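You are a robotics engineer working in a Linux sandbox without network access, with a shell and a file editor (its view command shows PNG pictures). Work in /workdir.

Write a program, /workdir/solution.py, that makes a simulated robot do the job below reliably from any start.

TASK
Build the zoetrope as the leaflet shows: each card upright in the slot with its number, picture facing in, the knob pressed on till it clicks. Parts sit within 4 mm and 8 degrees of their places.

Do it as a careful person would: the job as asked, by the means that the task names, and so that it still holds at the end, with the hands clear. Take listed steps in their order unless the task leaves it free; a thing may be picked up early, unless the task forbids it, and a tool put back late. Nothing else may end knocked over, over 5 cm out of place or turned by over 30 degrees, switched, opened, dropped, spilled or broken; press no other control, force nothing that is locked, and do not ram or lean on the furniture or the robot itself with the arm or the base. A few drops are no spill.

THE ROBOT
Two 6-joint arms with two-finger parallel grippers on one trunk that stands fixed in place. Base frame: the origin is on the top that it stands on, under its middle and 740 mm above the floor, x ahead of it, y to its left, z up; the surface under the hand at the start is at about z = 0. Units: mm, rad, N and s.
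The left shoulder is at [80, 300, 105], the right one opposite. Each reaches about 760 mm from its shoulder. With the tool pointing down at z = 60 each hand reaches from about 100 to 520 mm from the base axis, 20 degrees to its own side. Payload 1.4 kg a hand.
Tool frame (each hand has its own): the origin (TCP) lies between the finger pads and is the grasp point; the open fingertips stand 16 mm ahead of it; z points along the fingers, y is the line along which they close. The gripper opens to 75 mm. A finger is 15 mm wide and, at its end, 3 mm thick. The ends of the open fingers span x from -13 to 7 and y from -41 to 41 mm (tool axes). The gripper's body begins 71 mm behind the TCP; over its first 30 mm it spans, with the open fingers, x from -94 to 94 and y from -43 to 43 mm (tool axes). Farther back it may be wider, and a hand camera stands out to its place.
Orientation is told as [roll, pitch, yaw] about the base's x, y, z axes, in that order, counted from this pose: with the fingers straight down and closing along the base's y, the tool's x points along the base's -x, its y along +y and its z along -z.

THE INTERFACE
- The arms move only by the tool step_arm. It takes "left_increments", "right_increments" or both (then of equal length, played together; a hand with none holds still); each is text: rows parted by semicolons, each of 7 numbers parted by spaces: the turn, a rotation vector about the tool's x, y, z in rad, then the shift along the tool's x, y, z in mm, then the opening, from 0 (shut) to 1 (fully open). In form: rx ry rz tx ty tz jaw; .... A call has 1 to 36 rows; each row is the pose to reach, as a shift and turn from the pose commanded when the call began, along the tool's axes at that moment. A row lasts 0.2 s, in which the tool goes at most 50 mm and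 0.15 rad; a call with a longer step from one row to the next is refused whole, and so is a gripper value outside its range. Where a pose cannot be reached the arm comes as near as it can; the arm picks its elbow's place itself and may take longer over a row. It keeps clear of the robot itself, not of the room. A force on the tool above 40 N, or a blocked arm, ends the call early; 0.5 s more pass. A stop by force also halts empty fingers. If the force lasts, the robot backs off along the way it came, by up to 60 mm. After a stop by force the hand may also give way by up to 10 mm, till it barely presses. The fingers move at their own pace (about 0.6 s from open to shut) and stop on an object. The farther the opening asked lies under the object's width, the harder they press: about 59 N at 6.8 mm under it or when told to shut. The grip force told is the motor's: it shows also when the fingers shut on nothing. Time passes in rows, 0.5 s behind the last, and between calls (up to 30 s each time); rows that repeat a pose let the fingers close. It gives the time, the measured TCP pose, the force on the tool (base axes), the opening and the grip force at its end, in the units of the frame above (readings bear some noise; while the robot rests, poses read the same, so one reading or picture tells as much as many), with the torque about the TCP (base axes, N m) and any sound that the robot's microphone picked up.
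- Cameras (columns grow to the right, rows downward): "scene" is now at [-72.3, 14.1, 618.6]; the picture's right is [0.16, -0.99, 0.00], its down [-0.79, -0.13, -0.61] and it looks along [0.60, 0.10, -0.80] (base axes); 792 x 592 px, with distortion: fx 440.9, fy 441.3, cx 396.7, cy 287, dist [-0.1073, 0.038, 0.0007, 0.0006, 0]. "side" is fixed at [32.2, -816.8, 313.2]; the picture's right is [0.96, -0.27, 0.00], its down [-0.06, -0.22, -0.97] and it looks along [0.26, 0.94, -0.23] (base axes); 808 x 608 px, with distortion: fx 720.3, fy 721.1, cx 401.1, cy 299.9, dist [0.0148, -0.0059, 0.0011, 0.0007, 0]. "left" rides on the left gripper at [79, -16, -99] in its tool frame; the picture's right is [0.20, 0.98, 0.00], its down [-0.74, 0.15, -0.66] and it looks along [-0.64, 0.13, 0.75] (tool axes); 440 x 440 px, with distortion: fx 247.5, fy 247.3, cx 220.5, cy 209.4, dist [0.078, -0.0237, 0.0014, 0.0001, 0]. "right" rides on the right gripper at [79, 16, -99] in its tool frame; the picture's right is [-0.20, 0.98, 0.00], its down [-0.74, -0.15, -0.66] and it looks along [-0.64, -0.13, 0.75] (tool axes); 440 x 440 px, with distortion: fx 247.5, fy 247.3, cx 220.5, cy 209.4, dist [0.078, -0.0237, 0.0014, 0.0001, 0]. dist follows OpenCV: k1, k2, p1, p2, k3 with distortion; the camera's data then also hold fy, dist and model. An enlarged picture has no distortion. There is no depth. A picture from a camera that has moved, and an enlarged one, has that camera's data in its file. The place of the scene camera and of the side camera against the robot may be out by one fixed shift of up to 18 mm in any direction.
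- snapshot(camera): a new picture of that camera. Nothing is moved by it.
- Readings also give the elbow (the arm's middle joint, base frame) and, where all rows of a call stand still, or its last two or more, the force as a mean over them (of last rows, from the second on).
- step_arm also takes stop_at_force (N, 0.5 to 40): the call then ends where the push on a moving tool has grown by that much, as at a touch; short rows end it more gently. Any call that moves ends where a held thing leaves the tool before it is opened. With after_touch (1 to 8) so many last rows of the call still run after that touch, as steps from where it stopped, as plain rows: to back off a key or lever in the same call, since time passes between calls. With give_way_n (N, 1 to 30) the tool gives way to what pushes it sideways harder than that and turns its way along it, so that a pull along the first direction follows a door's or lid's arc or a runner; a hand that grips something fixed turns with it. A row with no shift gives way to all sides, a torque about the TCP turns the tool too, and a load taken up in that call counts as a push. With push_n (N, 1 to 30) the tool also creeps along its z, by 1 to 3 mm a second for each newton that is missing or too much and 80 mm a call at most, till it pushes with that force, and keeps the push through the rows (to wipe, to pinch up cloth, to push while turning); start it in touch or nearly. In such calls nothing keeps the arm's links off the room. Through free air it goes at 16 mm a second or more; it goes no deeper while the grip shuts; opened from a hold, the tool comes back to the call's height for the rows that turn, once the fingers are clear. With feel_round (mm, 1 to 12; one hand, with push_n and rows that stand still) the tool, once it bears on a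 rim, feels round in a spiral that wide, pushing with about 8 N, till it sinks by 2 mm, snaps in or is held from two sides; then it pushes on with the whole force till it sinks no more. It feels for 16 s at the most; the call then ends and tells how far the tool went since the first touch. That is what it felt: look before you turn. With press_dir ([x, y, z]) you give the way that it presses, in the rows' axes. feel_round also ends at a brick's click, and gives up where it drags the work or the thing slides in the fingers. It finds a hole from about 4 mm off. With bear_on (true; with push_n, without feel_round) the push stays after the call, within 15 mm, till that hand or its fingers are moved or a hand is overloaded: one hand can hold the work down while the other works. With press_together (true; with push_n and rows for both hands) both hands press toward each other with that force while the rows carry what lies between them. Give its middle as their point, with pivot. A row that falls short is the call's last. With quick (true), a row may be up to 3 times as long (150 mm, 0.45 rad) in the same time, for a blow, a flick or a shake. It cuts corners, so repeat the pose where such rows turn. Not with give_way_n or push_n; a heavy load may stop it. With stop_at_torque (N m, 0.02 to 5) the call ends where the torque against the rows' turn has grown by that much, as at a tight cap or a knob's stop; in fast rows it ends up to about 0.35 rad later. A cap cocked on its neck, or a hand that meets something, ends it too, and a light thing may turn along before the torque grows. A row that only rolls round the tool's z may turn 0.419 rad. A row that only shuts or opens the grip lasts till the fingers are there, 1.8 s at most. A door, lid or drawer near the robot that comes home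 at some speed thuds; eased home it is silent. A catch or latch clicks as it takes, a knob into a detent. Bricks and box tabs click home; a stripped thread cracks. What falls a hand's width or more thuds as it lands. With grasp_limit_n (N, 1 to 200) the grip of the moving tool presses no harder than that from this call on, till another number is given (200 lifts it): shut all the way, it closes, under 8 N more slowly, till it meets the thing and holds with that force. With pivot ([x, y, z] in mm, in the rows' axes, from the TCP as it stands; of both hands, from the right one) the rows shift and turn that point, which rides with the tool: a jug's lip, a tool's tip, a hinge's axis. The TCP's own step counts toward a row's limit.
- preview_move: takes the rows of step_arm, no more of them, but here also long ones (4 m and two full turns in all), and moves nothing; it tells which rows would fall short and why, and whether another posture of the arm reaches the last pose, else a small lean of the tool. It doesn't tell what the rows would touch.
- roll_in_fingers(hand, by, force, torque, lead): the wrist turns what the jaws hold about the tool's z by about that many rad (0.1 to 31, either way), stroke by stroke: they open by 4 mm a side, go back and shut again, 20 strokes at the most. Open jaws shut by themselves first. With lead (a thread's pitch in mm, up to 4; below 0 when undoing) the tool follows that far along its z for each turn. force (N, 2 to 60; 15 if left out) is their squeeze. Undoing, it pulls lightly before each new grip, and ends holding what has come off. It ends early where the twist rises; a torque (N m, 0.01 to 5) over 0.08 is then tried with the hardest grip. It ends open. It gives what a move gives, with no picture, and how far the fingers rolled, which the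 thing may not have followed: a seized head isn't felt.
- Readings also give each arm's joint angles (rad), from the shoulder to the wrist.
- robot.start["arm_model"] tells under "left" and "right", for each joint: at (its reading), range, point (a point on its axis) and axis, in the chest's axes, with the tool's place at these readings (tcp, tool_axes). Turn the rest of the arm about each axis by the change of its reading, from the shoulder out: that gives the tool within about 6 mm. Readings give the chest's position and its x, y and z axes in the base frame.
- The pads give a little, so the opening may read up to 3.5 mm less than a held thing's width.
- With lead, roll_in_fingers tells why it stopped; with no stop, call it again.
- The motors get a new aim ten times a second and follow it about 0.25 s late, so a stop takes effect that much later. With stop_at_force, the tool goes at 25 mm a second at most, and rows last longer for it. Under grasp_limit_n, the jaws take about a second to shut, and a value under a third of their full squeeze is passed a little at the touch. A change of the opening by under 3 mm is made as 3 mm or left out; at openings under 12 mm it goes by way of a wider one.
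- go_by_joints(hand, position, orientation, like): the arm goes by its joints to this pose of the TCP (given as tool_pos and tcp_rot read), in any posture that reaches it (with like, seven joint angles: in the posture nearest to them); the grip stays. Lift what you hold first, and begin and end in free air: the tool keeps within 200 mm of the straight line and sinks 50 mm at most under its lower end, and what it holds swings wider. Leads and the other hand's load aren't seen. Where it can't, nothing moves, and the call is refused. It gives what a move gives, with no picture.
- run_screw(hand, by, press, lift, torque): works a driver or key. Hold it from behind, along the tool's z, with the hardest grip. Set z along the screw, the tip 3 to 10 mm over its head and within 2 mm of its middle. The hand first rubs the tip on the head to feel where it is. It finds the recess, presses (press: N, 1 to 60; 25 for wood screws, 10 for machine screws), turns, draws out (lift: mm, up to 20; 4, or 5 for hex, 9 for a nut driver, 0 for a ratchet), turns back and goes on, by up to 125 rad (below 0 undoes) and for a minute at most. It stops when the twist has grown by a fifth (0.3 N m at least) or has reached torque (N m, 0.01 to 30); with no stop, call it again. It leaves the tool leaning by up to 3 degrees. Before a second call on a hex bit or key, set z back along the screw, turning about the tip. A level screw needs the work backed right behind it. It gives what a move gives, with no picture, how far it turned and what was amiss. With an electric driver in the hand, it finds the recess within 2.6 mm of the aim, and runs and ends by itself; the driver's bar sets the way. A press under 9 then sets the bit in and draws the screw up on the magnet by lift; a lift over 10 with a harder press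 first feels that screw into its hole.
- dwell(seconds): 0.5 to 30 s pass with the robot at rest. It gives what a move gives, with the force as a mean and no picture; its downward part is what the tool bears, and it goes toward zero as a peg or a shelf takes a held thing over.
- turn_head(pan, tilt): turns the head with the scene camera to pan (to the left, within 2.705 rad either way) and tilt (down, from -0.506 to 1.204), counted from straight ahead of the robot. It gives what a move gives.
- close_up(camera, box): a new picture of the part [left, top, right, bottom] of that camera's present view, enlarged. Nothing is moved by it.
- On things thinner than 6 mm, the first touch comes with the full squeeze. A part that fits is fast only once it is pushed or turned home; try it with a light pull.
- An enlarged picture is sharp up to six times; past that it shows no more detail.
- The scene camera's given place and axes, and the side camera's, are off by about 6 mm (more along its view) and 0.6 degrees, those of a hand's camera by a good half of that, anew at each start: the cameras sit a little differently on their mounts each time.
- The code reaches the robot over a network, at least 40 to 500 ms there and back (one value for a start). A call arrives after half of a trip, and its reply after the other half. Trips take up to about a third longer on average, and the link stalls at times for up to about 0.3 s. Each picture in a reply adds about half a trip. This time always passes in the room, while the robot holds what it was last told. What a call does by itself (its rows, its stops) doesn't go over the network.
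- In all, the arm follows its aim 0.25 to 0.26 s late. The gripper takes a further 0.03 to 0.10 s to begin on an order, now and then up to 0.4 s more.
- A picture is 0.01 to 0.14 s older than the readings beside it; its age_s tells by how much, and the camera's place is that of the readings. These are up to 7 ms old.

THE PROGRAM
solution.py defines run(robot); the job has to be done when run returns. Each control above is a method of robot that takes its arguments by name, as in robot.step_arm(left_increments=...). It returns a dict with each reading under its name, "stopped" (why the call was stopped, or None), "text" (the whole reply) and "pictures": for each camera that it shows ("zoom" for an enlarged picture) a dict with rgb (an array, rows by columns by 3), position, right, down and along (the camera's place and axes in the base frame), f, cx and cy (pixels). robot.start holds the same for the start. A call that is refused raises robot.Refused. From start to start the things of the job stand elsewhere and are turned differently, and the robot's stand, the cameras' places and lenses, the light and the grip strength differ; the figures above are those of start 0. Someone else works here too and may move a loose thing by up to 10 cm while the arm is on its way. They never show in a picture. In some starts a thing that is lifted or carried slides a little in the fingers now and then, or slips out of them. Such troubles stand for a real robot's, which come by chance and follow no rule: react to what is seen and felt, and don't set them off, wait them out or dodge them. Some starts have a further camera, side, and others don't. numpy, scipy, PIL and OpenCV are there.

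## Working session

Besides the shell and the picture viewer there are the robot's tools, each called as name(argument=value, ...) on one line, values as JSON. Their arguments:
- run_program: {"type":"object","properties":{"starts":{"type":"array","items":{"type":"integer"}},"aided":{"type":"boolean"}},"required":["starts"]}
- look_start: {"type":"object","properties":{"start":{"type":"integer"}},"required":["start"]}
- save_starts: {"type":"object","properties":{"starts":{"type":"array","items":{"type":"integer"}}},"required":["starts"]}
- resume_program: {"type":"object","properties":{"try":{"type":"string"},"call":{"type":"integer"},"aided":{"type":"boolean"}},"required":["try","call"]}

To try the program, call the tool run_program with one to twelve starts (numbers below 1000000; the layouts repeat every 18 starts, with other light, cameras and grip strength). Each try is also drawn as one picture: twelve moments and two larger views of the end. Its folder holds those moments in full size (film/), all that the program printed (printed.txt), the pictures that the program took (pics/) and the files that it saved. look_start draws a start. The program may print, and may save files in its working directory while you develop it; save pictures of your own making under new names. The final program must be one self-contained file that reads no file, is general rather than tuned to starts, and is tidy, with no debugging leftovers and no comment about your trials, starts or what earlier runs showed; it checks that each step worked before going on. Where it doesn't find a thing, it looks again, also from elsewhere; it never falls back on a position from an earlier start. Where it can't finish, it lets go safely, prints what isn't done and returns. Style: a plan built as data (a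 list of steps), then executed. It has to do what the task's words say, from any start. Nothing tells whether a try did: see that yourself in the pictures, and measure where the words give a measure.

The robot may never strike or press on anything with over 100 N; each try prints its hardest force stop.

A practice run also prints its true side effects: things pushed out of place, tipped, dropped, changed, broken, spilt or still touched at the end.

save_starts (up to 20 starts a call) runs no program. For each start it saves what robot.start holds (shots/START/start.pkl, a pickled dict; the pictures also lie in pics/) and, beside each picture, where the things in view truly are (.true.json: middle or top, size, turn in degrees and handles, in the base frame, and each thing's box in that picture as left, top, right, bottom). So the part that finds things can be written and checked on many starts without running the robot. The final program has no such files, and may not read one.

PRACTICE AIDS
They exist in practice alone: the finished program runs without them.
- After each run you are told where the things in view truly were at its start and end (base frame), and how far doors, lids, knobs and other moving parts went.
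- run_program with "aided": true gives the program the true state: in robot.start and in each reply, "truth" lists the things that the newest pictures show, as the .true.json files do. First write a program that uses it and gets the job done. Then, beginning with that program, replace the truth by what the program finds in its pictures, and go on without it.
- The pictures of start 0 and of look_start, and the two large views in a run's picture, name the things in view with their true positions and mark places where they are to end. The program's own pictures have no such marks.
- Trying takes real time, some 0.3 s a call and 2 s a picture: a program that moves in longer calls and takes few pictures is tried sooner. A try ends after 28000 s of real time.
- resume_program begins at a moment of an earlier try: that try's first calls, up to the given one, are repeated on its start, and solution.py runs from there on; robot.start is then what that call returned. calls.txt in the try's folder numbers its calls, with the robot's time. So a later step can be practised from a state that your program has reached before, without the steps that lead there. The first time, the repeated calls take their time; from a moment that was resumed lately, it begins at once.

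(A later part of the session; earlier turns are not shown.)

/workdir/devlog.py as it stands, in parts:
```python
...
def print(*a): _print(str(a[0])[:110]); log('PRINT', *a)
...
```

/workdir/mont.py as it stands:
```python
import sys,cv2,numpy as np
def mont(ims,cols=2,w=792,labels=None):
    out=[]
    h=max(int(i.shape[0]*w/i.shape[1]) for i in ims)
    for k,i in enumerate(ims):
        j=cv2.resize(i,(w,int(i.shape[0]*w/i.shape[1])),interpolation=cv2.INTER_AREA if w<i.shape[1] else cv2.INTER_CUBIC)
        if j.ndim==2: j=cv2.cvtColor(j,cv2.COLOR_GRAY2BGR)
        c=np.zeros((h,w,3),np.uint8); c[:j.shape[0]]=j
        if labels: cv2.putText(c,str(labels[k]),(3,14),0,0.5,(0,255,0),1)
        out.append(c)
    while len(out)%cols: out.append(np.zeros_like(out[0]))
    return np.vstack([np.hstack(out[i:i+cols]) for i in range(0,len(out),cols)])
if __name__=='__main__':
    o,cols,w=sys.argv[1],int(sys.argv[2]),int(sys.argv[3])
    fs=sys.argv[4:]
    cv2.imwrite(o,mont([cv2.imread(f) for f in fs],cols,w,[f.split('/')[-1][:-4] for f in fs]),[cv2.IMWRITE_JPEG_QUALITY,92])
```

```bash
cd /workdir && cat src/f_rig.py && cat devlog.py
```

```text
# ---------------------------------------------------------------- moving

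NOTHING = np.zeros((0, 3))
PARKED = {side: frame(tool_axes(1.35 * s, 0.6), (134, 630 * s, 240)) for side, s in SIDES.items()}
# The fixed parts of the robot as rods (end, end, radius): the mast, its foot, and each arm's plate and base.
TRUNK = [((36, 0, 0), (-154, 0, 450), 40), ((-2, 0, 0), (-2, 0, 15), 56),
         *(((60, 225 * s, 27), (60, 375 * s, 27), 42) for s in (-1, 1)), *(((60, 300 * s, 20), (60, 300 * s, 100), 55) for s in (-1, 1))]
SPARE_ROOM = 4.0


class Trouble(Exception):
    """Something did not go as it should."""


def joint_margin(q):
    return -1.0 if q is None else float(min((q - Q_LOW).min(), (Q_HIGH - q).min()))


def stride(A, B):
    """The length of a move in mm, a turn counting by its arc at 330 mm."""
    step = inv(A) @ B
    return max(norm(step[:3, 3]), 330 * norm(rotvec(step[:3, :3])))


def paced(side, path, pace):
    """A joint path cut into rows of at most `pace` mm, with a gentle start and end."""
    poses = [forward(side, q) for q in path]
    way = np.cumsum([0] + [stride(A, B) / pace + 1e-6 for A, B in zip(poses, poses[1:])])
    speeds = np.ones(math.ceil(way[-1]) + 1)
    speeds[[0, -1]] = 0.5
    return np.array([np.interp(np.cumsum(speeds) / speeds.sum() * way[-1], way, joint) for joint in np.transpose(path)]).T


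def drawn_back(side, q, level, back):
    """A posture like q, with the hand at least at a height and nearer to the shoulder."""
    T = forward(side, q)
    T = raised(T, max(0, level - T[2, 3]))
    for pull in range(back, 400, 30):
        new = inverse(side, frame(None, -pull * rot(EZ * q[0])[:, 0]) @ T)
        if new is not None:
            return np.clip(new, Q_LOW + 0.03, Q_HIGH - 0.03)
    return q


def points_of(bodies):
    return np.vstack([NOTHING] + [apply(T, shape.cloud) for T, shape in bodies])


def gap(bodies, cloud, least=40.0):
    for T, shape in bodies:
        X = cloud - apply(T, shape.middle)
        X = apply(inv(T), cloud[dots(X, X) < (shape.radius + max(least, 0)) ** 2])
        if len(X):
            least = min(least, *(solid.distance(X).min() for solid in shape.solids))
    return least


class Arm:
    """One arm's last orders and readings, and what its joints lag by."""

    def __init__(self, side):
        self.side, self.camera, self.held, self.held_width = side, camera_shape(side), None, 0.0
        self.aim, self.in_step, self.jaw, self.width = None, False, FULL_OPENING, FULL_OPENING
        self.sag, self.friction = np.zeros(6), np.array([1.5, 3.5, 3.5, 9, 7, 8]) / 1000

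    def row(self, T):
        step = inv(self.aim) @ T
        return " ".join(f"{v:.5f}" for v in (*rotvec(step[:3, :3]), *step[:3, 3], self.jaw / FULL_OPENING))


class Rig:
    """The robot's arms and cameras, tied to the belief."""

    def __init__(self, robot):
        self.robot, self.belief, self.lenses, self.heard = robot, Belief(), {}, ""
        self.arms, self.spare_room = {side: Arm(side) for side in SIDES}, SPARE_ROOM
        self.at = self.belief.at
        for camera in CAMERAS:
            picture = robot.start["pictures"].get(camera) or robot.snapshot(camera=camera)["pictures"][camera]
            self.lenses[camera] = (*lens_of(picture), np.array(picture["rgb"].shape[1::-1]))
            if camera in SIDES:
                pose = pose_of(camera, robot.start)
                self.belief.put_arm(camera, inverse(camera, pose), inv(pose) @ camera_frame(picture))
                self.arms[camera].aim = pose
            else:
                self.belief.put("mast", None, frame(), doubt_of(0, 9))
                self.belief.put("head", "mast", camera_frame(picture))
                self.belief.put("scene camera", "head", frame(), doubt_of(0.012, (5, 5, 8)))
        self.read(robot.start)

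    def read(self, reply):
        self.reply = reply
        self.heard += str(reply.get("heard", ""))
        for side, arm in self.arms.items():
            q = inverse(side, pose_of(side, reply))
            self.belief.moved(side, joints_of(side, reply) if q is None else q)
            arm.width = reply[side + "_width"]

    def holder(self, name):
        return next((side for side, arm in self.arms.items() if arm.held == name), None)

    def empty_hands(self):
        return [side for side, arm in self.arms.items() if not arm.held]

    # Room

    def arm_bodies(self, side, q=None, width=None):
        """Hand, camera, wrist, forearm, upper arm and base, as (frame, shape)."""
        belief, arm = self.belief, self.arms[side]
        *points, T = links(side, (belief.joints[side] if q is None else q) + belief.offsets[side])
        foot = belief.place[side + " foot"] @ frame(None, -FOOT[side])
        hand = foot @ T @ belief.place[side + " wrist"] @ belief.place[side]
        limbs = [(foot @ pointing(a, b), shape) for a, b, shape in zip(points, points[1:], LINKS)]
        fingers = hand_shape(round(arm.width if width is None else width, 1))
        return [(hand, fingers), (hand, arm.camera), *limbs[::-1], (frame(None, FOOT[side] * (1, 1, 0)), ARM_BASE)]

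    def things(self, but=()):
        return [(self.at(name), shape) for name, shape in self.belief.shape.items() if name not in but]

    def obstacles(self, but=()):
        return points_of(self.things(but))

    def floor(self, X, margin=0.0):
        if "board" not in self.belief.shape:
            return np.zeros(np.shape(X)[:-1])
        board = self.at("board")
        over = (np.abs(apply(inv(board), X)[..., :2]) < BOARD_HALF + margin).all(-1)
        return board[2, 3] - BOARD_THICK * ~over

    def headroom(self, bodies, margin=1.5):
        X = points_of(bodies)
        return float((X[:, 2] - self.floor(X, margin)).min())

    def own_room(self, side, q, width, shift=0.0):
        """How much nearer the robot would let a hand come to its own body."""
        shoulder, elbow, wrist, cross, T = links(side, q)
        balls = hand_balls(side, round(width))
        X = np.vstack([apply(T, balls[:, :3]), cross, np.linspace(wrist, elbow, 8)[:3]])[:, None] + shift
        starts, ends, radii = map(np.array, zip(*TRUNK, (shoulder, elbow, 46), (FOOT[other(side)], FOOT[other(side)] + UPPER * EZ, 85)))
        along = np.clip(dots(X - starts, ends - starts) / dots(ends - starts, ends - starts), 0, 1)[..., None]
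        apart = (np.linalg.norm(X - starts - along * (ends - starts), axis=-1) - radii).min(1)
        return float((apart - (*balls[:, 3], 51, 43, 36, 36)).min()) - self.spare_room

    def room(self, side, q, cloud, width, shy_of=NOTHING):
        """The clearance of an arm and its load in a posture; it keeps twice as far from the points that it is shy of."""
        bodies, held = self.arm_bodies(side, q, width)[:4], self.arms[side].held
        if held:
            bodies.append((bodies[0][0] @ self.belief.place[held], self.belief.shape[held]))
        return min(gap(bodies, cloud), gap(bodies, shy_of, 80) / 2, self.headroom(bodies), 2 * self.own_room(side, q, width))

    # Moving

    def take_aim(self, side, rise=0.0):
        """Orders a pose outright, since rows count from the last order, which is unknown at first and after a stop."""
        q = self.belief.joints[side]
        T = forward(side, drawn_back(side, q, forward(side, q)[2, 3] + rise, 0))
        angles = Rotation.from_matrix(T[:3, :3] @ DOWN).as_euler("xyz")
        self.read(self.robot.go_by_joints(hand=side, position=T[:3, 3].tolist(), orientation=angles.tolist()))
        self.arms[side].aim, self.arms[side].in_step = T, True

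    def ease_off(self, side):
        """Takes a hand a little away from the robot's body, if it is as near to it as it may come."""
        arm, q = self.arms[side], self.belief.joints[side]
        if self.own_room(side, q, arm.width) < 5:
            shift = max(circle(8, 6), key=lambda shift: self.own_room(side, q, arm.width, shift))
            self.send(side, [frame(None, shift) @ arm.aim] * 2)

    def drive(self, side, path, pace=34.0, jaw=None, free=True, rest=None, press=0.0, start=None):
        """Follows a joint path, making up for the joints' friction, lateness and load; at its end it may press down (N)."""
        arm, way, poses = self.arms[side], np.zeros(6), []
        arm.jaw = arm.jaw if jaw is None or arm.held else jaw
        start = self.belief.joints[side] if start is None else start
        rows = paced(side, [start, *path], pace)
        rest = (3 if pace > 10 else 1) if rest is None else rest
        rows = np.vstack([start, rows] + [rows[-1]] * (rest + 1))
        weight = PARTS[arm.held].weight if arm.held else 0.0
        for before, q, after in zip(rows, rows[1:], rows[2:]):
            way = np.clip(way + (q - before) / 0.0008, -1, 1)
            load = give(side, q, PAD, EZ * (weight - press * (q == before).all()))
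            aim = q + arm.sag + arm.friction * way + LATENESS * (after - before) / 2 + load
            poses.append(forward(side, np.clip(aim, Q_LOW, Q_HIGH)))
        self.send(side, poses)
        if free and self.reply[side + "_ft_force"][2] < 6:
            miss = np.clip(rows[-1] - self.belief.joints[side], -0.008, 0.008) * (np.abs(way) == 1)
            arm.sag += 0.3 * miss
            arm.friction = np.clip(arm.friction + 0.12 * miss * way, 0, 0.03)

    def send(self, side, poses, **options):
        arm, rows = self.arms[side], []
        for A, B in zip([arm.aim, *poses], poses):
            n = math.ceil(stride(A, B) / 48 + 1e-6)
            rows += [blend(A, B, (k + 1) / n) for k in range(n)]
        while rows:
            call, rows = rows[:36], rows[36:]
            self.read(self.robot.step_arm(**{side + "_increments": "; ".join(map(arm.row, call))}, **options))
            arm.aim = call[-1]
            if self.reply["stopped"] or "out of reach" in self.reply["text"]:
                arm.aim, arm.in_step = pose_of(side, self.reply), False
                raise Trouble(f"the {side} arm stopped: {self.reply['stopped'] or 'out of reach'}")

    def grip(self, side, jaw, **options):
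        arm = self.arms[side]
        arm.jaw = jaw
        self.send(side, [arm.aim] * 2, **options)

    def line(self, side, *goals, **options):
        """Takes the hand along straight lines through true poses."""
        poses, path = (self.at(side), *goals), []
        for A, B in zip(poses, poses[1:]):
            n = math.ceil(stride(A, B) / 8 + 0.01)
            path += [self.belief.joints_for(side, blend(A, B, (k + 1) / n)) for k in range(n)]
        if min(map(joint_margin, path)) < -0.05:
            raise Trouble(f"the {side} arm can't reach")
        self.drive(side, path, **options)

    def route(self, side, goal, jaw):
        """The shortest of some joint paths, rising ever higher, that keeps clear of everything."""
        start, arm = self.belief.joints[side], self.arms[side]
        about = (self.obstacles([arm.held]), arm.width if jaw is None or arm.held else jaw, points_of(self.arm_bodies(other(side))))
        ends = [(forward(side, q)[:3, 3], self.room(side, q, *about)) for q in (start, goal)]

        def clear(q, margin):
            p = forward(side, q)[:3, 3]
            return self.room(side, q, *about) > min(margin, *(room - 3 + margin * math.dist(p, end) / 200 for end, room in ends))

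        top = max(end[2] for end, _ in ends)
        detours = sorted(product((0, 40, 90, 150, 220), (0, 70, 150)), key=sum)
        for margin, (rise, back) in product((25, 12), [(-1000, 0), *detours, *product((-60, -130), (0, -60))]):
            stops = [start, drawn_back(side, start, top + rise, back), drawn_back(side, goal, top + rise, back), goal]
            path = [q for a, b in zip(stops, stops[1:]) for q in np.linspace(a, b, math.ceil(norm(b - a) / 0.05) + 1)[1:]]
            if all(clear(q, margin) for q in path[2::4] + path):
                return path + [goal]
        return None

    def travel(self, side, T, jaw=None, **options):
        goal = self.belief.joints_for(side, T)
        if joint_margin(goal) < -0.1:
            raise Trouble(f"the {side} arm can't reach")
        goal = np.clip(goal, Q_LOW + 0.02, Q_HIGH - 0.02)
        crowded = not self.arms[other(side)].held and gap(self.arm_bodies(side, goal), points_of(self.arm_bodies(other(side)))) < 35
        path = not crowded and self.route(side, goal, jaw)
        if not path and T is not PARKED[side]:
            self.park(other(side))
            path = self.route(side, goal, jaw)
        if not path:
            raise Trouble(f"the {side} arm has no clear way")
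        self.drive(side, path, jaw=jaw, **options)

    def travel_to_best(self, poses, cost):
        """Takes an open hand to the cheapest of some (hand, pose). Gives that hand."""
        costs = [cost(*pose) for pose in poses]
        if min(costs, default=math.inf) == math.inf:
            raise Trouble("there is no room for a hand to look from")
        side, T = poses[np.argmin(costs)]
        self.travel(side, T, FULL_OPENING)
        return side

    def park(self, side, **options):
        if stride(PARKED[side], self.at(side)) > 40:
            self.travel(side, PARKED[side], **options)


import os, pickle, time, traceback
np.set_printoptions(precision=1, suppress=True, linewidth=220)
LOG = open('log.txt', 'a'); CALLS = [0]; T0 = time.time(); os.makedirs('dbg', exist_ok=True); TRUTH = []
def log(*a): LOG.write(' '.join(map(str, ('%3d' % CALLS[0], *a))) + '\n'); LOG.flush()
_print = print
def print(*a): _print(str(a[0])[:110]); log('PRINT', *a)
def show(T): return '%s r%s' % (T[:3, 3], np.degrees(rotvec(T[:3, :3])))
class Counted:
    def __init__(s, r): s.__dict__['r'] = r
    def __getattr__(s, k):
        v = getattr(s.r, k)
        if k in ('start', 'Refused'): return v
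        def f(**kw):
            CALLS[0] += 1
            if os.path.exists('/workdir/STOP') or os.path.exists('STOP'): raise SystemError('stopped by hand')
            try: out = v(**kw)
            except s.r.Refused as e:
                log('REFUSED', k, e); raise
            if out.get('truth'): TRUTH[:] = out['truth']
            if out.get('stopped'): log('STOPPED', out['stopped'])
            known = ('left_', 'right_', 'left joints', 'right joints', 'chest', 'head pan', 'time_s', 'truth')
            extra = [l for l in out.get('text', '').split('\n') if l.strip() and not l.startswith(known)]
            if extra and k not in ('snapshot', 'close_up'): log('TEXT', ' | '.join(extra)[:400], [key for key in out if not key.startswith(known)])
            return out
        return f
def wrapm(cls, name):
    old = getattr(cls, name)
    def deco(f): setattr(cls, name, lambda s, *a, **k: f(old, s, *a, **k))
    return deco
@wrapm(Rig, 'drive')
def _(old, s, side, path, *a, **k):
    q0 = s.belief.joints[side]; t = time.time(); t0 = s.reply['time_s']; P = lambda q: forward(side, q)[:3, 3]
    old(s, side, path, *a, **k)
    log(' drive', side, 'by', P(path[-1]) - P(q0), 'short', P(path[-1]) - P(s.belief.joints[side]), 'dq', (path[-1] - s.belief.joints[side]) * 1000, 'F', s.reply[side + '_ft_force'], 'w', s.arms[side].width, '%.1fs' % (time.time() - t))
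DROPS = {}
@wrapm(Rig, 'travel')
def _(old, s, side, T, *a, **k):
    arm = s.arms[side]
    if arm.held not in DROPS: return old(s, side, T, *a, **k)
    share = DROPS.pop(arm.held); send = s.send
    def dropping(hand, poses, **o):
        if hand != side: return send(hand, poses, **o)
        k0 = max(1, min(30, int(share * (len(poses) - 4)))); log('DROPPING', arm.held, k0, len(poses)); count = [0]
        def row(T):
            count[0] += 1; arm.jaw = arm.width + 8 if k0 < count[0] <= k0 + 2 else 0; return Arm.row(arm, T)
        arm.row = row
        try: send(side, poses[:k0 + 3] + [poses[:k0 + 3][-1]] * 3, **o)
        finally: del arm.row; arm.jaw = 0
        raise Trouble('dropped on purpose')
    s.send = dropping
    try: old(s, side, T, *a, **k)
    finally: del s.send
@wrapm(Finder, 'look_closer')
def _(old, s, name):
    old(s, name); report('CLOSER', s, name)
def report(tag, s, name):
    T = s.at(name); c = apply(T, PARTS[name].shape.middle)
    tr = min(TRUTH, key=lambda t: math.dist(t['centre'], c), default=None)
    log(tag, name, c, 'tilt %.0f yaw %.0f' % (math.degrees(tilt(T)), math.degrees(bearing(T[:3, 0]))), *((tr['name'], c - tr['centre'], tr['tilt'], tr['yaw']) if tr and math.dist(tr['centre'], c) < 25 else ()))
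@wrapm(Rig, 'grip')
def _(old, s, side, jaw, **k):
    old(s, side, jaw, **k); log(' grip', side, jaw, '->', s.arms[side].width, s.reply[side + '_grasp_force'])
@wrapm(Eyes, 'picture')
def _(old, s, *a, **k):
    v = old(s, *a, **k); v.n = CALLS[0]; v.dbg = v.rgb[..., ::-1].copy(); cv2.imwrite('dbg/%03d.jpg' % v.n, v.dbg)
    pickle.dump((dict(rgb=cv2.imencode('.jpg', v.rgb, [1, 97, cv2.IMWRITE_JPEG_SAMPLING_FACTOR, cv2.IMWRITE_JPEG_SAMPLING_FACTOR_444])[1], f=v.f[0], fy=v.f[1], cx=v.c[0], cy=v.c[1]), v.camera, state_of(s)), open('dbg/%03d.pkl' % v.n, 'wb'))
    return v
def state_of(s):
    b = s.belief
    return dict(belief=dict(parent=dict(b.parent), place=dict(b.place), rows=dict(b.rows), joints=dict(b.joints), offsets={k: v.copy() for k, v in b.offsets.items()}, P=b.P.copy()),
                arms={k: {n: v for n, v in vars(a).items() if n != 'camera'} for k, a in s.arms.items()}, shapes=list(b.shape), calls=CALLS[0],
                rest={k: v for k, v in vars(s).items() if k not in ('robot', 'belief', 'arms', 'at', 'reply', 'variation')})
def shape_named(n):
    return PARTS[n].shape if n in PARTS else dict(board=BOARD, holder=HOLDER, peg=PEG, leaflet=LEAFLET).get(n.split()[0])
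def restore(s, st):
    vars(s.belief).update(st['belief']); vars(s).update(st.get('rest', {}))
    for k, a in st['arms'].items(): vars(s.arms[k]).update(a)
    s.belief.shape = {n: shape_named(n) for n in st['shapes'] if shape_named(n)}
@wrapm(Eyes, 'match')
def _(old, s, view, name, shape, *a, **k):
    t = time.time(); out = old(s, view, name, shape, *a, **k); m = out[0]; tag = '  see' + ('+' if a or k else '')
    if m is None: log(tag, view.camera, name, 'nothing')
    else:
        R = s.at(name)[:3, :3]
        log(tag, view.camera, name, 'score %.2f/%.2f n %d sur %.1f' % (m.score, m.closure, m.count, m.surprise), 'step', R @ m.step[3:], np.degrees(R @ m.step[:3]), '%.2fs' % (time.time() - t))
        if hasattr(view, 'dbg'):
            e = shape.outline(inv(m.M)[:3, 3]); uv = image_edges(view, m.M, *e[:3])[1][s.visibility(view.camera, name, shape)(m.M, e[0])]
            for p in uv[view.shows(uv)]: cv2.circle(view.dbg, tuple(np.round(p * 8).astype(int)), 6, (0, 255, 0) if m.score > .36 else (255, 0, 0), -1, cv2.LINE_AA, 3)
            cv2.imwrite('dbg/%03d.jpg' % view.n, view.dbg)
    return out
@wrapm(Builder, 'misfit')
def _(old, s, name, goal):
    T = inv(goal) @ s.at(name)
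    log(' rel', name, show(T if name in CARDS else T @ spun(-bearing(T[:3, 0]))), '%.2f' % s.belief.deviation('disc' if name in CARDS else 'stand', name)); return old(s, name, goal)
@wrapm(Handler, 'pick')
def _(old, s, name, g):
    if g: log('PICK', name, g.side, 'edges' * bool(g.by_edges), 'cost %.1f lean %.0f' % (g.cost, math.degrees(math.pi - tilt(g.tool))), 'at', s.at(name)[:3, 3], 'q', s.belief.joints_for(g.side, s.at(name) @ (other_way_up(name) if g.turned_over else np.eye(4)) @ g.tool), 'to', g.goal[:3, 3], s.belief.joints_for(g.side, g.goal @ g.tool))
    old(s, name, g); log(' in hand', show(g.tool @ s.belief.place[name]))
@wrapm(Handler, 'drag')
def _(old, s, g):
    log('DRAG', g.name, g.side, 'cost %.1f' % g.cost, 'at', apply(g.tool, FINGERTIP.mean(0)), 'by', (g.goal - s.at(g.name))[:3, 3], 'tool z', (s.at(g.name) @ g.tool)[:3, 2]); old(s, g)
@wrapm(Builder, 'skew')
def _(old, s, name):
    v = old(s, name); log(' skew' if v < 0.8 else 'SKEW', name, '%.2f' % v, show(inv(SLOTS[name]) @ s.belief.place[name])); return v
@wrapm(Planner, 'meeting')
def _(old, s, name, cases):
    t = time.process_time(); g = old(s, name, cases); log('MEET', name, g and (g.side, round(g.cost, 1), show(g.goal)), '%.0fs' % (time.process_time() - t)); return g
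@wrapm(Builder, 'turn_disc')
def _(old, s, a): log('TURN', round(math.degrees(a))); old(s, a)
@wrapm(Finder, 'settle')
def _(old, s, find):
    old(s, find); name = find.name; report('REFOUND' if name in s.last_seen else 'FOUND', s, name)
def save(rig, tag): pickle.dump(state_of(rig), open(f'state_{tag}.pkl', 'wb')); log('SAVED', tag, 'real %.0f sim %.0f cpu %.0f' % (time.time() - T0, rig.reply['time_s'], time.process_time()))
RESUME, FIRST, LAST, SKIP = None, 0, 99, ()
_carry_out, _run = carry_out, run
def carry_out(b, step):
    if step not in PLAN: return _carry_out(b, step)
    k = PLAN.index(step)
    if k == 0 and RESUME:
        st = pickle.load(open(RESUME, 'rb')); restore(b, st); b.read(b.robot.start); CALLS[0] = st.get('calls', 0)
    if not FIRST <= k <= LAST or k in SKIP: return True
    ok = _carry_out(b, step); save(b, k); return ok
def run(robot):
    log('CWD', os.getcwd()); TRUTH.extend(robot.start.get('truth') or [])
    try: _run(Counted(robot)); log('END')
    except Exception: log('CRASH', traceback.format_exc())
```

```bash
cd /workdir && cat src/d_kit.py; cat lg.sh seg.sh pic.sh
```

```text
# ---------------------------------------------------------------- the kit (mm; each part's origin is the middle of its foot)

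BOARD_HALF, BOARD_THICK = np.array([160.0, 400.0]), 10.0
SPINDLE_TIP, STEM = 140.2, 13.9
SLOT_ANGLE, SLOT_RADIUS, SLOT_FLOOR, DISC_TOP, NUMBER_RADIUS = math.pi / 6, 68.1, 3.2, 13.4, 55.0
CARD_THICK, CARD_WIDTH, CARD_HEIGHT = 3.0, 32.0, 62.0
NUMBERS = range(1, 13)
CARDS = [f"card {n}" for n in NUMBERS]
STACK = ["collar", "disc", "sleeve", "ring", "washer", "knob"]

# Outlines of the digits 0 to 9, as (x, y) pairs of letters on a grid from a to z.
DIGITS = (
    "lziyfveqejfeibkaoarctevivputtwpz lvovqrqipgnelekfjkjs",
    "pzkzeverkukeeeeavavepe",
    "iyfwesjslunvpupropfgedeavavekelguovquvtxqz",
    "lzhxesislvnvpupqopkpklpkqiqgoemekfihehfcibpatcvfvjrnuquusyoz",
    "oznydjdfofoasasfwfwjtjtz osojij",
    "fzeljllmomqkqhpfnekfihehfdiblaqbudvgvktpqrmrkqkvuvuz",
    "lzixfuepejfgiclaoarbudvgvkunrqnqjpjsmvouqtuurypz lmomqkqgofmejhjk",
    "vzezevqvjhianapkvv",
    "lzhyfverhnekegeehboasbvevksnuqvutwry llolqkqgoelejgjj mvovptpqnplpkrku",
    "ozlzhxfveseohkmjqkpgnelejgfggckanarcufvjvqtvsx mvouqsponmkojqku",
)


def numeral(n, height):
    """Closed outlines of a number around the origin, with the ink on their left."""
    text = str(n)
    return [((np.array(list(loop.encode())).reshape(-1, 2) - 109.5) / 25 + (0.77 * (k - (len(text) - 1) / 2), 0)) * height
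            for k, digit in enumerate(text) for loop in DIGITS[int(digit)].split()]


def inked(loops, xy):
    """How much of each point (x, y) closed outlines cover, 0 to 1."""
    sheet = np.zeros((800, 800), np.uint8)
    cv2.fillPoly(sheet, [np.round(loop * 5 + 400).astype(np.int32) for loop in loops], 255)
    return sample(cv2.GaussianBlur(sheet, (0, 0), 2.5), xy * 5 + 400) / np.float32(255)


def slot_frame(n):
    """Where card n stands in the disc. A card's picture faces along its -x."""
    return spun(math.pi / 2 - SLOT_ANGLE * (n - 1)) @ frame(None, (SLOT_RADIUS, 0, SLOT_FLOOR))


SLOTS = {name: slot_frame(n) for name, n in zip(CARDS, NUMBERS)}


def dial():
    return [loop + slot_frame(n)[:2, 0] * NUMBER_RADIUS for n in NUMBERS for loop in numeral(n, 11 if n < 10 else 9)]


def bored(shape, r, z, up=1):
    shape.rim(r, z, (0, up), (-1, 0), (ANY, NONE, ANY))
    return shape


def bush_shape(cue, r, height, bore, creases=(0, 3)):
    shape = Shape(1.0)
    shape.turned([(r - 0.6, 0), (r, 0.6), (r, height - 0.6), (r - 0.6, height)], cue, creases)
    return bored(bored(shape, bore, 0, -1), bore, height)


def knob_shape():
    shape = Shape(1.0)
    shape.turned([(STEM / 2, 0), (STEM / 2, 12.15)], DARK, skip=(0, 1))
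    shape.rim(STEM / 2, 0, (0, -1), (1, 0), (ANY, DARK, NONE))
    shape.turned([(11.55, 12.15), (12.5, 20.9), (8.96, 25)], ANY)
    shape.backdrops = shape.solids[1:]
    return bored(shape, 3.5, 0, -1)


def stand_shape():
    shape = Shape(2.5)
    shape.turned([(54.8, 0), (54.8, 6.6), (53.85, 8), (10.9, 16.2)], DARK, skip=(3,))
    shape.turned([(11.3, 16.2), (11.3, 22)], ANY, skip=(0, 1))
    shape.turned([(3, z) for z in np.linspace(22, 122, 11)], ANY, skip=range(11))
    shape.pitch = 1.0
    shape.turned([(3, 122), (3, 137.1), (1.1, SPINDLE_TIP)], ANY, skip=(0,))
    return shape


def band(shape, inner, outer, low, high, pieces):
    half = math.tan(math.pi / pieces)
    piece = np.array([(r, s * r * half, z) for r in (inner, outer) for s in (-1, 1) for z in (low, high)])
    shape.solids += [Solid(apply(spun(2 * math.pi * k / pieces), piece)) for k in range(pieces)]


def ring_shape():
    shape = Shape(2.5)
    shape.rim(77.35, 0, (0, -1), (1, 0), (RED, RED, NONE))
    shape.rim(77.35, 9, (1, 0), (0, 1), (RED, RED, NONE))
    shape.rim(63.9, 9, (0, 1), (-1, 0), (RED, NONE, NONE))
    shape.turned([(12.75, 5.4), (12.75, 23.2), (11.95, 24)], RED, creases=(2,), skip=(0,))
    band(shape, 64, 76.6, 0, 9, 18)
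    for k in range(3):
        turn = rot(EZ * math.radians(30 + 120 * k))
        shape.solids.append(Solid(block((12, 64), (-2.87, 2.87), (5.4, 8.75)) @ turn.T))
        for s in (-1, 1):
            shape.line((16, 2.87 * s, 8.75), (58, 2.87 * s, 8.75), EZ, EY * s, (RED, NONE, NONE), turn)
    X = np.array([circle(r, 7.5, 360) for r in range(24, 54, 3)])
    spoke = block((0, 70), (-3.2, 3.2), (0,))[[0, 1, 3, 2]]
    shape.pattern = X, 1 - inked([apply(spun(math.radians(a)), spoke)[:, :2] for a in (30, 150, 270)], X[..., :2])
    return bored(shape, 3.2, 24)


def disc_shape():
    shape = Shape(3.0)
    shape.turned([(77.4, 0), (77.4, 4)], RED)
    shape.turned([(13.95, SLOT_FLOOR), (13.95, 33), (12.95, 34)], ANY, creases=(2,), skip=(0,))
    band(shape, 46, 74, SLOT_FLOOR, DISC_TOP, 12)
    for k in range(12):
        for x, y, face in ((74, 18, EX), (46, 11, -EX), (64.85, 14, (1, 0, 0.6)), (71.5, 14, (-1, 0, 0.6))):
            shape.line((x, -y, DISC_TOP), (x, y, DISC_TOP), EZ, face, (RED, NONE, RED), rot(EZ * k * SLOT_ANGLE))
    for loop in dial():
        shape.printed(np.insert(loop[::-1], 2, DISC_TOP + 0.2, axis=1), EZ, RED)
    X = np.array([circle(r, DISC_TOP, 360) for r in range(48, 63)])
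    shape.pattern = X, inked(dial(), X[..., :2])
    return bored(shape, 3.2, 34)


def card_number(n, s):
    """The outlines of the number on a card's front (s = -1) or back (s = 1), and the height of their middle."""
    return (numeral(n, 13.4), 52.5) if s < 0 else (numeral(n, 17.2 if n < 10 else 15.2), 48.6)


def card_shape(n=None):
    shape, water = Shape(2.5), 20.8
    for s, cue in ((-1, DARK), (1, WHITE)) if n else ():
        loops, z = card_number(n, s)
        for loop in loops:
            shape.printed(np.insert(loop * (s, 1) + (0, z), 0, 1.5 * s, axis=1), EX * s, cue)
    shape.pitch = 1.5
    for s, cues in ((-1, (ANY, SLATE, WHITE)), (1, (SLATE, SLATE, NONE))):
        shape.line((1.5 * s, -16, CARD_HEIGHT), (1.5 * s, 16, CARD_HEIGHT), EX * s, EZ, cues)
        shape.line((1.5 * s, -16, 0), (1.5 * s, 16, 0), EX * s, -EZ, (ANY, ANY, NONE))
        for t in (-1, 1):
            shape.line((1.5 * s, 16 * t, water), (1.5 * s, 16 * t, CARD_HEIGHT), EX * s, EY * t, cues)
            shape.line((1.5 * s, 16 * t, 0), (1.5 * s, 16 * t, water), EX * s, EY * t, (ANY, ANY, NONE))
        shape.painted((-1.5, 12 * s - 3.5, water), (-1.5, 12 * s + 3.5, water), -EX, DARK)
    shape.pitch = 0.6
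    for t, s in product((-1, 1), repeat=2):
        z = CARD_HEIGHT * (s > 0)
        shape.line((-0.9, 16 * t, z), (0.9, 16 * t, z), EY * t, EZ * s, (SLATE, SLATE, NONE))
    shape.solids.append(Solid(block((-1.5, 1.5), (-16, 16), (0, CARD_HEIGHT))))
    return shape


def board_shape():
    """The board that the kit lies on; its origin is the middle of its top."""
    shape = Shape(4.0)
    for k in range(4):
        x, y = BOARD_HALF[::-1] if k % 2 else BOARD_HALF
        shape.line((x, -y, 0), (x, y, 0), EZ, EX, (BUFF, NONE, NONE), rot(EZ * k * math.pi / 2))
        shape.line((x, -y, -BOARD_THICK), (x, y, -BOARD_THICK), EX, -EZ, (BUFF, NONE, NONE), rot(EZ * k * math.pi / 2))
    shape.solids.append(Solid(block(*np.outer(BOARD_HALF, (-1, 1)), (-BOARD_THICK, 0))))
    return shape


def plain_shape(*lumps):
    shape = Shape(1.0)
    shape.solids = [Solid(corners) for corners in lumps]
    return shape


# Bounds on a colour, as logarithms against the table's: brightness, red over green, green over blue.
BOARD_TONE = np.array([0.13, 0.07, 0.2])
BLACKISH = ((-9, -0.75), (-0.22, 0.24), (-0.3, 0.45))
REDDISH = ((-9, 0), (0.62, 9), (-0.3, 0.6))
GOLDEN = ((-1.5, 9), (-0.12, 0.48), (0.42, 9))
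BROWNISH = ((-9, -0.5), (0.2, 0.8), (0.02, 0.65))
WHITISH = ((-0.3, 9), (-0.15, 0.15), (-0.15, 0.16))
BLUISH = ((-2.2, 0.1), (-9, -0.17), (-0.6, 0.3))


@dataclass(frozen=True)
class Part:
    shape: Shape
    colour: tuple
    patch: float            # width of its coloured patch, seen from above
    width: float            # across the grip
    grip: float             # height of the grip over the foot
    height: float
    seat: float = 0.0       # height of the foot over the stand's, once built in
    reversible: bool = False
    recess: float = 0.0     # height of the bore's mouth over the foot
    weight: float = 0.1
    period: float = 2 * math.pi


PARTS = {
    "stand": Part(stand_shape(), BLACKISH, 100, 6, 0, SPINDLE_TIP),
    "collar": Part(bush_shape(GOLD, 11.85, 12, 3.5), GOLDEN, 22, 23.8, 9, 12, seat=26, reversible=True, weight=0.3),
    "disc": Part(disc_shape(), REDDISH, 140, 28, 22, 34, seat=38, weight=1.5),
    "sleeve": Part(bush_shape(DARK, 8.92, 32.8, 3.2), BLACKISH, 22, 18, 19, 32.8, seat=72, reversible=True),
    "ring": Part(ring_shape(), REDDISH, 150, 25.6, 19.5, 24, seat=98.5, recess=5.4, weight=0.6, period=2 * math.pi / 3),
    "washer": Part(bush_shape(ANY, 9.92, 7.8, 3.3, (1, 2)), WHITISH, 18, 20, 5.5, 7.8, seat=122.5, reversible=True),
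    "knob": Part(knob_shape(), BROWNISH, 24, 25, 19.5, 25, seat=130.5),
    **{name: Part(card_shape(n), BLUISH, 22, CARD_THICK, 51, CARD_HEIGHT) for name, n in zip(CARDS, NUMBERS)},
}
BOARD, ANY_CARD = board_shape(), card_shape()
HOLDER = plain_shape(block((-6, 6), (-13, 0, 13), (0, 10)))
PEG = plain_shape(rod((0, 0, 0), (0, 0, 9), 2.5))
PEG_PLACES = ((-110, 175, 0), (-110, 110, 0), (-125, 45, 0), (100, 350, 0))
LEAFLET = plain_shape([(175 + 0.56 * z + x, y, z - 10) for x in (0, 4) for y in range(-230, 231, 20) for z in range(0, 281, 20)])
ARM_BASE = plain_shape(block((-45, 0, 45), (-100, -50, 0, 50, 100), (0, 8)), rod((0, 0, 0), (0, 0, 135), 50, 7))


# ---------------------------------------------------------------- the hands (tool frame)

SIDES = {"left": 1, "right": -1}
CAMERAS = ("scene", *SIDES)
FULL_OPENING = 75.0
PAD, FINGERTIP = np.array([-0.5, 0.0, 11.5]), block((-6.7, 5.4), [0], [17.2])
LINKS = [plain_shape(rod((0, 0, -30), (0, 0, length + 30), r, 9)) for length, r in ((UPPER, 42), (FORE, 55), (WRIST, 42))]


def other(side):
    return "left" if side == "right" else "right"


@lru_cache(maxsize=200)
def hand_shape(width):
    shape = plain_shape(block((-105, -50, 5), (-43, 0, 43), (-95, -62)), rod((-44, 0, -95), (-44, 0, -190), 33, 3))
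    levels = ((17.2, -6.7, 2.8), (-10, -30.4, 7.7), (-35, -54, 18.1), (-62, -97, 35))
    for s in (-1, 1):
        def at(x, y, z):
            return np.array([x, s * (width / 2 + y), z])
        cues = (DARK, DARK, NONE)
        shape.line(at(4.43, -0.2, 16.68), at(-5.71, -0.2, 16.68), -s * EY, EZ, cues)
        shape.line(at(-6.71, -0.2, 16.68), at(-39.2, 1.18, -20), -s * EY, (-1, 0, 1), cues)
        shape.line(at(5.43, 3.2, 15), at(5.43, 7.65, -9.8), EX, (0, s, 0.2), cues)
        shape.line(at(5.43, 7.65, -9.8), at(5.43, 18.1, -35), EX, (0, s, 0.5), cues)
        shape.line(at(5.43, -0.2, 15), at(5.43, 1.18, -20), EX, -s * EY, cues)
        for pair in zip(levels, levels[1:]):
            shape.solids.append(Solid([at(x, y, z) for z, back, thick in pair for x in (back, 5.43) for y in (0.6 - 0.04 * z, thick)]))
    return shape


@lru_cache(maxsize=200)
def hand_balls(side, width):
    """Balls (x, y, z, radius) round the fingers, the gripper and the camera."""
    finger = np.array([(-1.5, 0, 10, 10), (1, 0, -22, 17), (-33, 6, -26, 14), (-64, 15, -59, 19), (3, 27, -59, 9)]) + (0, width / 2, 0, 0)
    half, s = np.vstack([finger, (-82, 27, -69, 22), (-14, 23, -77, 16)]), SIDES[side]
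    return np.vstack([half, half * (1, -1, 1, 1), (-44, 0, -120, 35), (82, -18 * s, -115, 19), (38, -2 * s, -118, 17)])


def camera_shape(side):
    y = -17 * SIDES[side]
    return plain_shape(block((72, 104), (y - 13, y + 13), (-131, -99)), rod((87, y, -125), (-17, 0, -135), 8, 5))
#!/bin/bash
# short log of runs
for d in "$@"; do echo "== $d"; grep -v "  see\| drive \| grip \| FOUND card\| skew\| rel \| in hand\|TEXT stops so far[^|]*$" $d/log.txt | cut -c1-${W:-170}; done
#!/bin/bash
# seg.sh run from to : condensed log segment
awk -v a=$2 -v b=$3 '$1>=a && $1<=b' runs/$1/log.txt | grep -v "see+ .* disc\|${X:-zzzz}" | sed 's/ dq \[[^]]*\]//; s/ [0-9.]*s$//; s/  */ /g; s/\[ /[/g; s/ \]/]/g; s/score //; s/step //' | cut -c1-150
#!/bin/bash
# pic.sh run cols width n n n ...
R=$1; C=$2; W=$3; shift 3; rm -f v/m.png; python3 mont.py v/m.png $C $W $(for n in "$@"; do f=$(printf "runs/$R/dbg/%03d.jpg" $n); [ -f $f ] && echo $f; done)
```

```bash
cd /workdir && W=150 ./lg.sh runs/025_start9 | tail -32; ls runs/025_start9 runs/025_start9/film | head -40
```

```text
110 SAVED 6 real 258 sim 150 cpu 15
110 PICK sleeve left  cost 4.6 lean 30 at [457.1 328.3   9.4] q [ 0.1  0.2  2.   0.4 -0.  -0.1] to [364.4  34.6  81.6] [-0.7  0.2  1.7  0.7 -0.  -0. ]
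139 SAVED 7 real 329 sim 188 cpu 17
139 PICK ring left  cost 5.0 lean 30 at [436.6 224.9   9.4] q [-0.1  0.2  2.   0.5 -0.3 -0.6] to [364.1  34.5 108.1] [-0.8  0.2  1.6  0.9  0.3  0.5]
147 DROPPING ring 6 17
148 TEXT heard: thud ['stopped', 'text', 'heard', 'pictures']
148 PRINT put the ring on the spindle: dropped on purpose
153 REFOUND ring [437.4 215.2  21.5] tilt 0 yaw -86 top ring [ 1.4  5.2 -0.5] 0 -86.0
153 PICK ring left  cost 4.9 lean 30 at [437.4 215.2   9.5] q [-0.2  0.2  2.   0.5 -0.3 -0.5] to [364.   34.4 108. ] [-0.8  0.2  1.6  0.9  0.2  0.5]
177 SAVED 21 real 416 sim 240 cpu 21
177 PICK washer left  cost 5.6 lean 25 at [254.5 144.2  12. ] q [-0.7 -0.3  2.5  0.5  0.1  0.2] to [363.9  34.6 132.3] [-0.7  0.3  1.5  1.  -0.  -0.1]
184 DROPPING washer 8 13
185 TEXT heard: thud ['stopped', 'text', 'heard', 'pictures']
185 PRINT put the washer on the spindle: dropped on purpose
224 REFOUND washer [512.8 -10.6  24.4] tilt 40 yaw 58
227 CLOSER washer [512.8 -10.6  24.4] tilt 40 yaw 58
227 PICK washer left  cost 10.5 lean 65 at [510.2 -10.9  21.6] q [-0.6  0.9  0.9  0.9  0.1  0.5] to [363.8  34.7 132.3] [-0.7 -0.2  2.4 -0.1 -0.1 -0. 
231 PRINT put the washer on the spindle: the washer is not where it was
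254 REFOUND washer [ 517.4 -326.2   19.5] tilt 90 yaw 46
257 CLOSER washer [ 517.8 -326.    19.5] tilt 90 yaw -129
257 PICK washer right  cost 14.0 lean 90 at [ 521.1 -323.9   19.9] q [ 0.1  0.8  1.1  1.2 -0.2  0.5] to [363.8  34.7 132.5] [ 0.9  0.   2.6 -1.  -0.1 
260 PRINT put the washer on the spindle: the washer is not where it was
349 PRINT put the washer on the spindle: the washer is nowhere to be seen
396 REFOUND washer [ 689.9 -782.5    9.7] tilt 90 yaw 53
399 PRINT put the washer on the spindle: the washer lies where no hand can take it
480 PRINT put the washer on the spindle: the washer is nowhere to be seen
558 PRINT put the washer on the spindle: the washer is nowhere to be seen
601 REFOUND washer [ 689.1 -780.6   10. ] tilt 90 yaw 53
604 PRINT put the washer on the spindle: the washer lies where no hand can take it
604 SAVED 22 real 1197 sim 798 cpu 153
604 PRINT Not done: put the washer on the spindle; press the knob on till it clicks; check the finished zoetrope
604 END
runs/025_start9:
calls.txt
dbg
film
film.png
log.txt
pics
printed.txt
solution.py
state_0.pkl
state_1.pkl
state_2.pkl
state_21.pkl
state_22.pkl
state_3.pkl
state_4.pkl
state_5.pkl
state_6.pkl
state_7.pkl

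runs/025_start9/film:
00_0s.png
01_50s.png
02_129s.png
03_245s.png
04_387s.png
05_486s.png
06_566s.png
07_645s.png
08_701s.png
09_738s.png
10_747s.png
11_799s.png
```

```bash
cd /workdir && ./seg.sh 025_start9 184 200 | grep -v "trial" | head -30; ls runs/025_start9/dbg | sed -n '/^18/p;/^19/p' | grep jpg | tr '\n' ' '; ./pic.sh 025_start9 3 520 186 192 198
```

```text
184 see left washer 0.76/0.65 n 96 sur 0.4 [-0.7 0.6 0.9] [0.1 0.3 -0.]
184 in hand [-0.1 0.1 1.6] r[-0.2 0.2 0.2]
184 DROPPING washer 8 13
185 TEXT heard: thud ['stopped', 'text', 'heard', 'pictures']
185 PRINT put the washer on the spindle: dropped on purpose
186 grip left 13.0 -> 13.0 0.1
187 drive left by [0.3 0.2 35.] short [-0.5 0.6 -1.] F [-4.0, 3.9, -4.7] w 13.0
188 see scene stand 0.77/0.75 n 44 sur 1.9 [-0.5 -0.1 0.1] [0.1 0. 0.]
188 see scene washer 0.28/0.27 n 96 sur 10.5 [-12.2 -1.6 8.6] [0.2 -0.1 0.]
188 see+ scene washer nothing
189 see left stand 0.88/0.84 n 29 sur 0.1 [-0.1 0.5 1.2] [-0. -0. -0.]
189 see left washer 0.28/0.26 n 112 sur 16.5 [-5.4 2.3 2.9] [0.4 -0.2 0.1]
189 see+ left washer nothing
190 see right stand 0.70/0.69 n 91 sur 0.4 [-0.2 -0.4 -0.1] [-0. 0.1 -0.]
190 see right washer 0.19/0.12 n 63 sur 0.2 [0.3 0.2 -0.9] [-0.1 -0. -0.]
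190 see+ right washer 0.17/0.11 n 123 sur 8.8 [3.2 2.8 2.2] [-2.2 2.2 -0.]
191 see left stand 0.79/0.72 n 35 sur 4.9 [2. -1.5 -3.] [0.1 -0.2 0.]
191 see left board 0.83/0.81 n 131 sur 0.5 [-0.5 -0.3 -0.5] [-0.1 0.3 -0.2]
191 see left ring 0.71/0.61 n 237 sur 1.5 [-0.4 0.5 0.8] [0.2 -0.2 0.3]
191 see left card 1 0.76/0.65 n 132 sur 1.4 [1.1 0.5 0.1] [-0. -0.2 -0.2]
191 see left card 3 0.73/0.60 n 168 sur 0.5 [-0.2 0.7 0.6] [0. -0.2 -0.1]
191 see left card 5 0.76/0.62 n 169 sur 1.3 [0.1 0.5 0.2] [0. -0.1 -0.5]
197 see scene stand 0.57/0.51 n 61 sur 3.2 [-0.9 -0.1 0.5] [-0.2 0. -0.]
197 see scene board 0.84/0.85 n 280 sur 1.4 [0.4 -0. -0.1] [-0.1 0.1 -0.1]
181.jpg 184.jpg 188.jpg 189.jpg 190.jpg 191.jpg 192.jpg 193.jpg 194.jpg 195.jpg 196.jpg 197.jpg 198.jpg 199.jpg 
```

View /workdir/v/m.png

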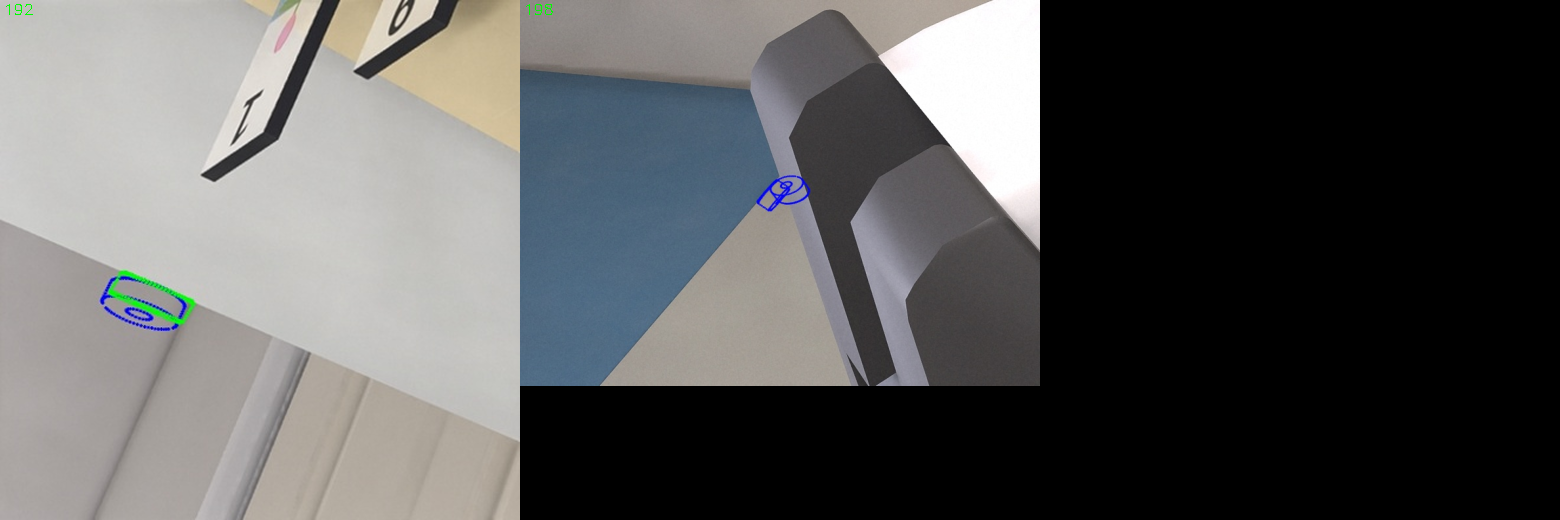

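```bash
cd /workdir && python3 mont.py v/m.png 2 790 runs/025_start9/dbg/191.jpg $(ls runs/025_start9/dbg/*.jpg | while read f; do python3 -c "
import cv2,sys
i=cv2.imread('$f')
" ; done >/dev/null; grep -n "see scene board" runs/025_start9/log.txt | awk -F'[: ]+' '$2>200{print $2}' | head -1 | xargs printf "runs/025_start9/dbg/%03d.jpg")
```

```text
(no output)
```

View /workdir/v/m.png

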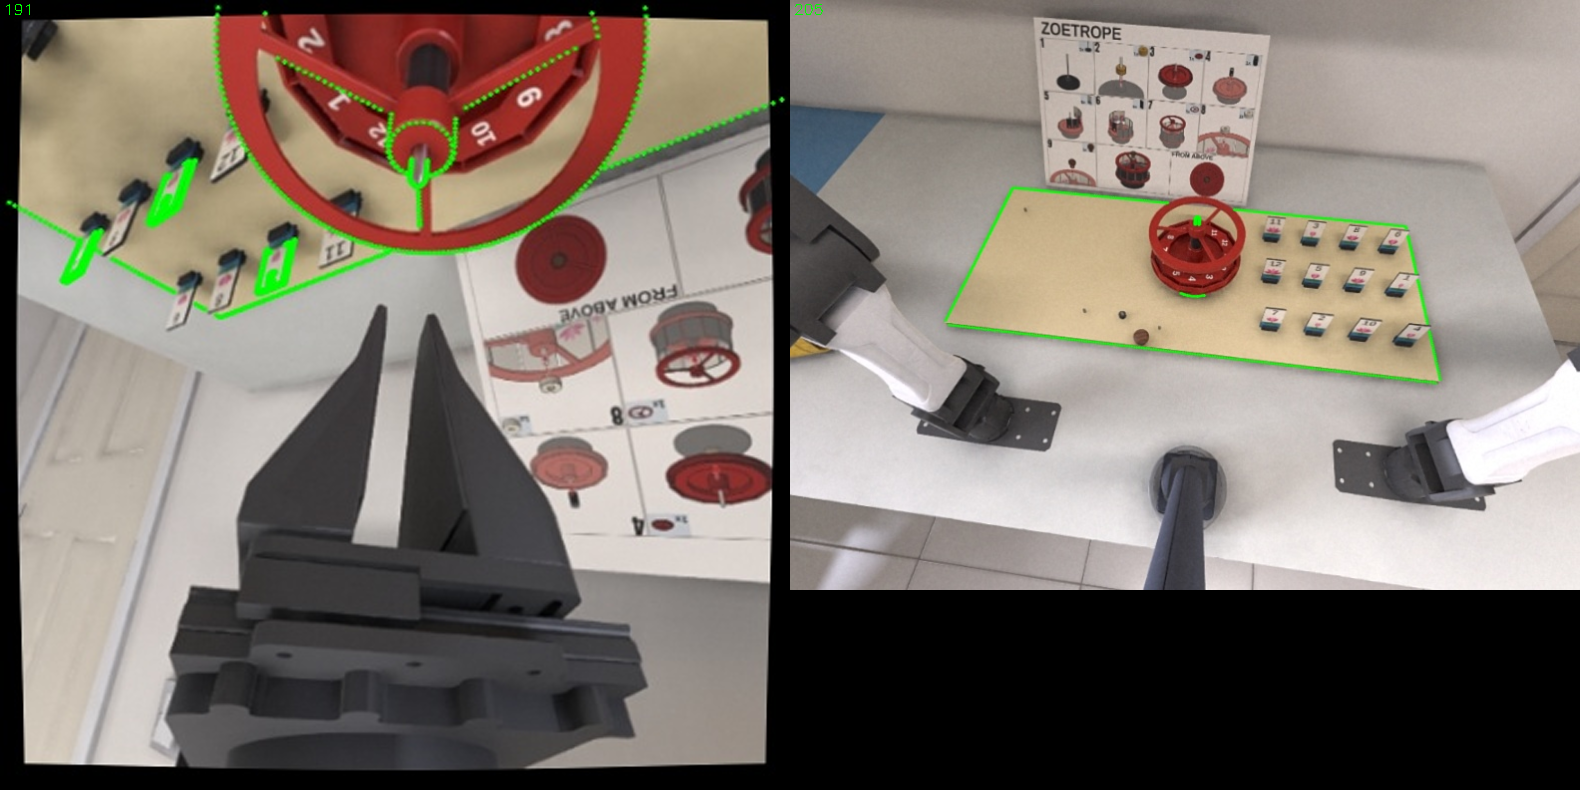

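```bash
cd /workdir && python3 -c "
import cv2
i=cv2.imread('runs/025_start9/film.png'); print(i.shape)
h=i.shape[0]
cv2.imwrite('v/m.png', i[int(h*0.55):])
"; tail -5 runs/025_start9/printed.txt | cut -c1-300
```

```text
(1000, 1280, 3)
put the washer on the spindle: the washer lies where no hand can take it
put the washer on the spindle: the washer is nowhere to be seen
put the washer on the spindle: the washer is nowhere to be seen
put the washer on the spindle: the washer lies where no hand can take it
Not done: put the washer on the spindle; press the knob on till it clicks; check the finished zoetrope
```

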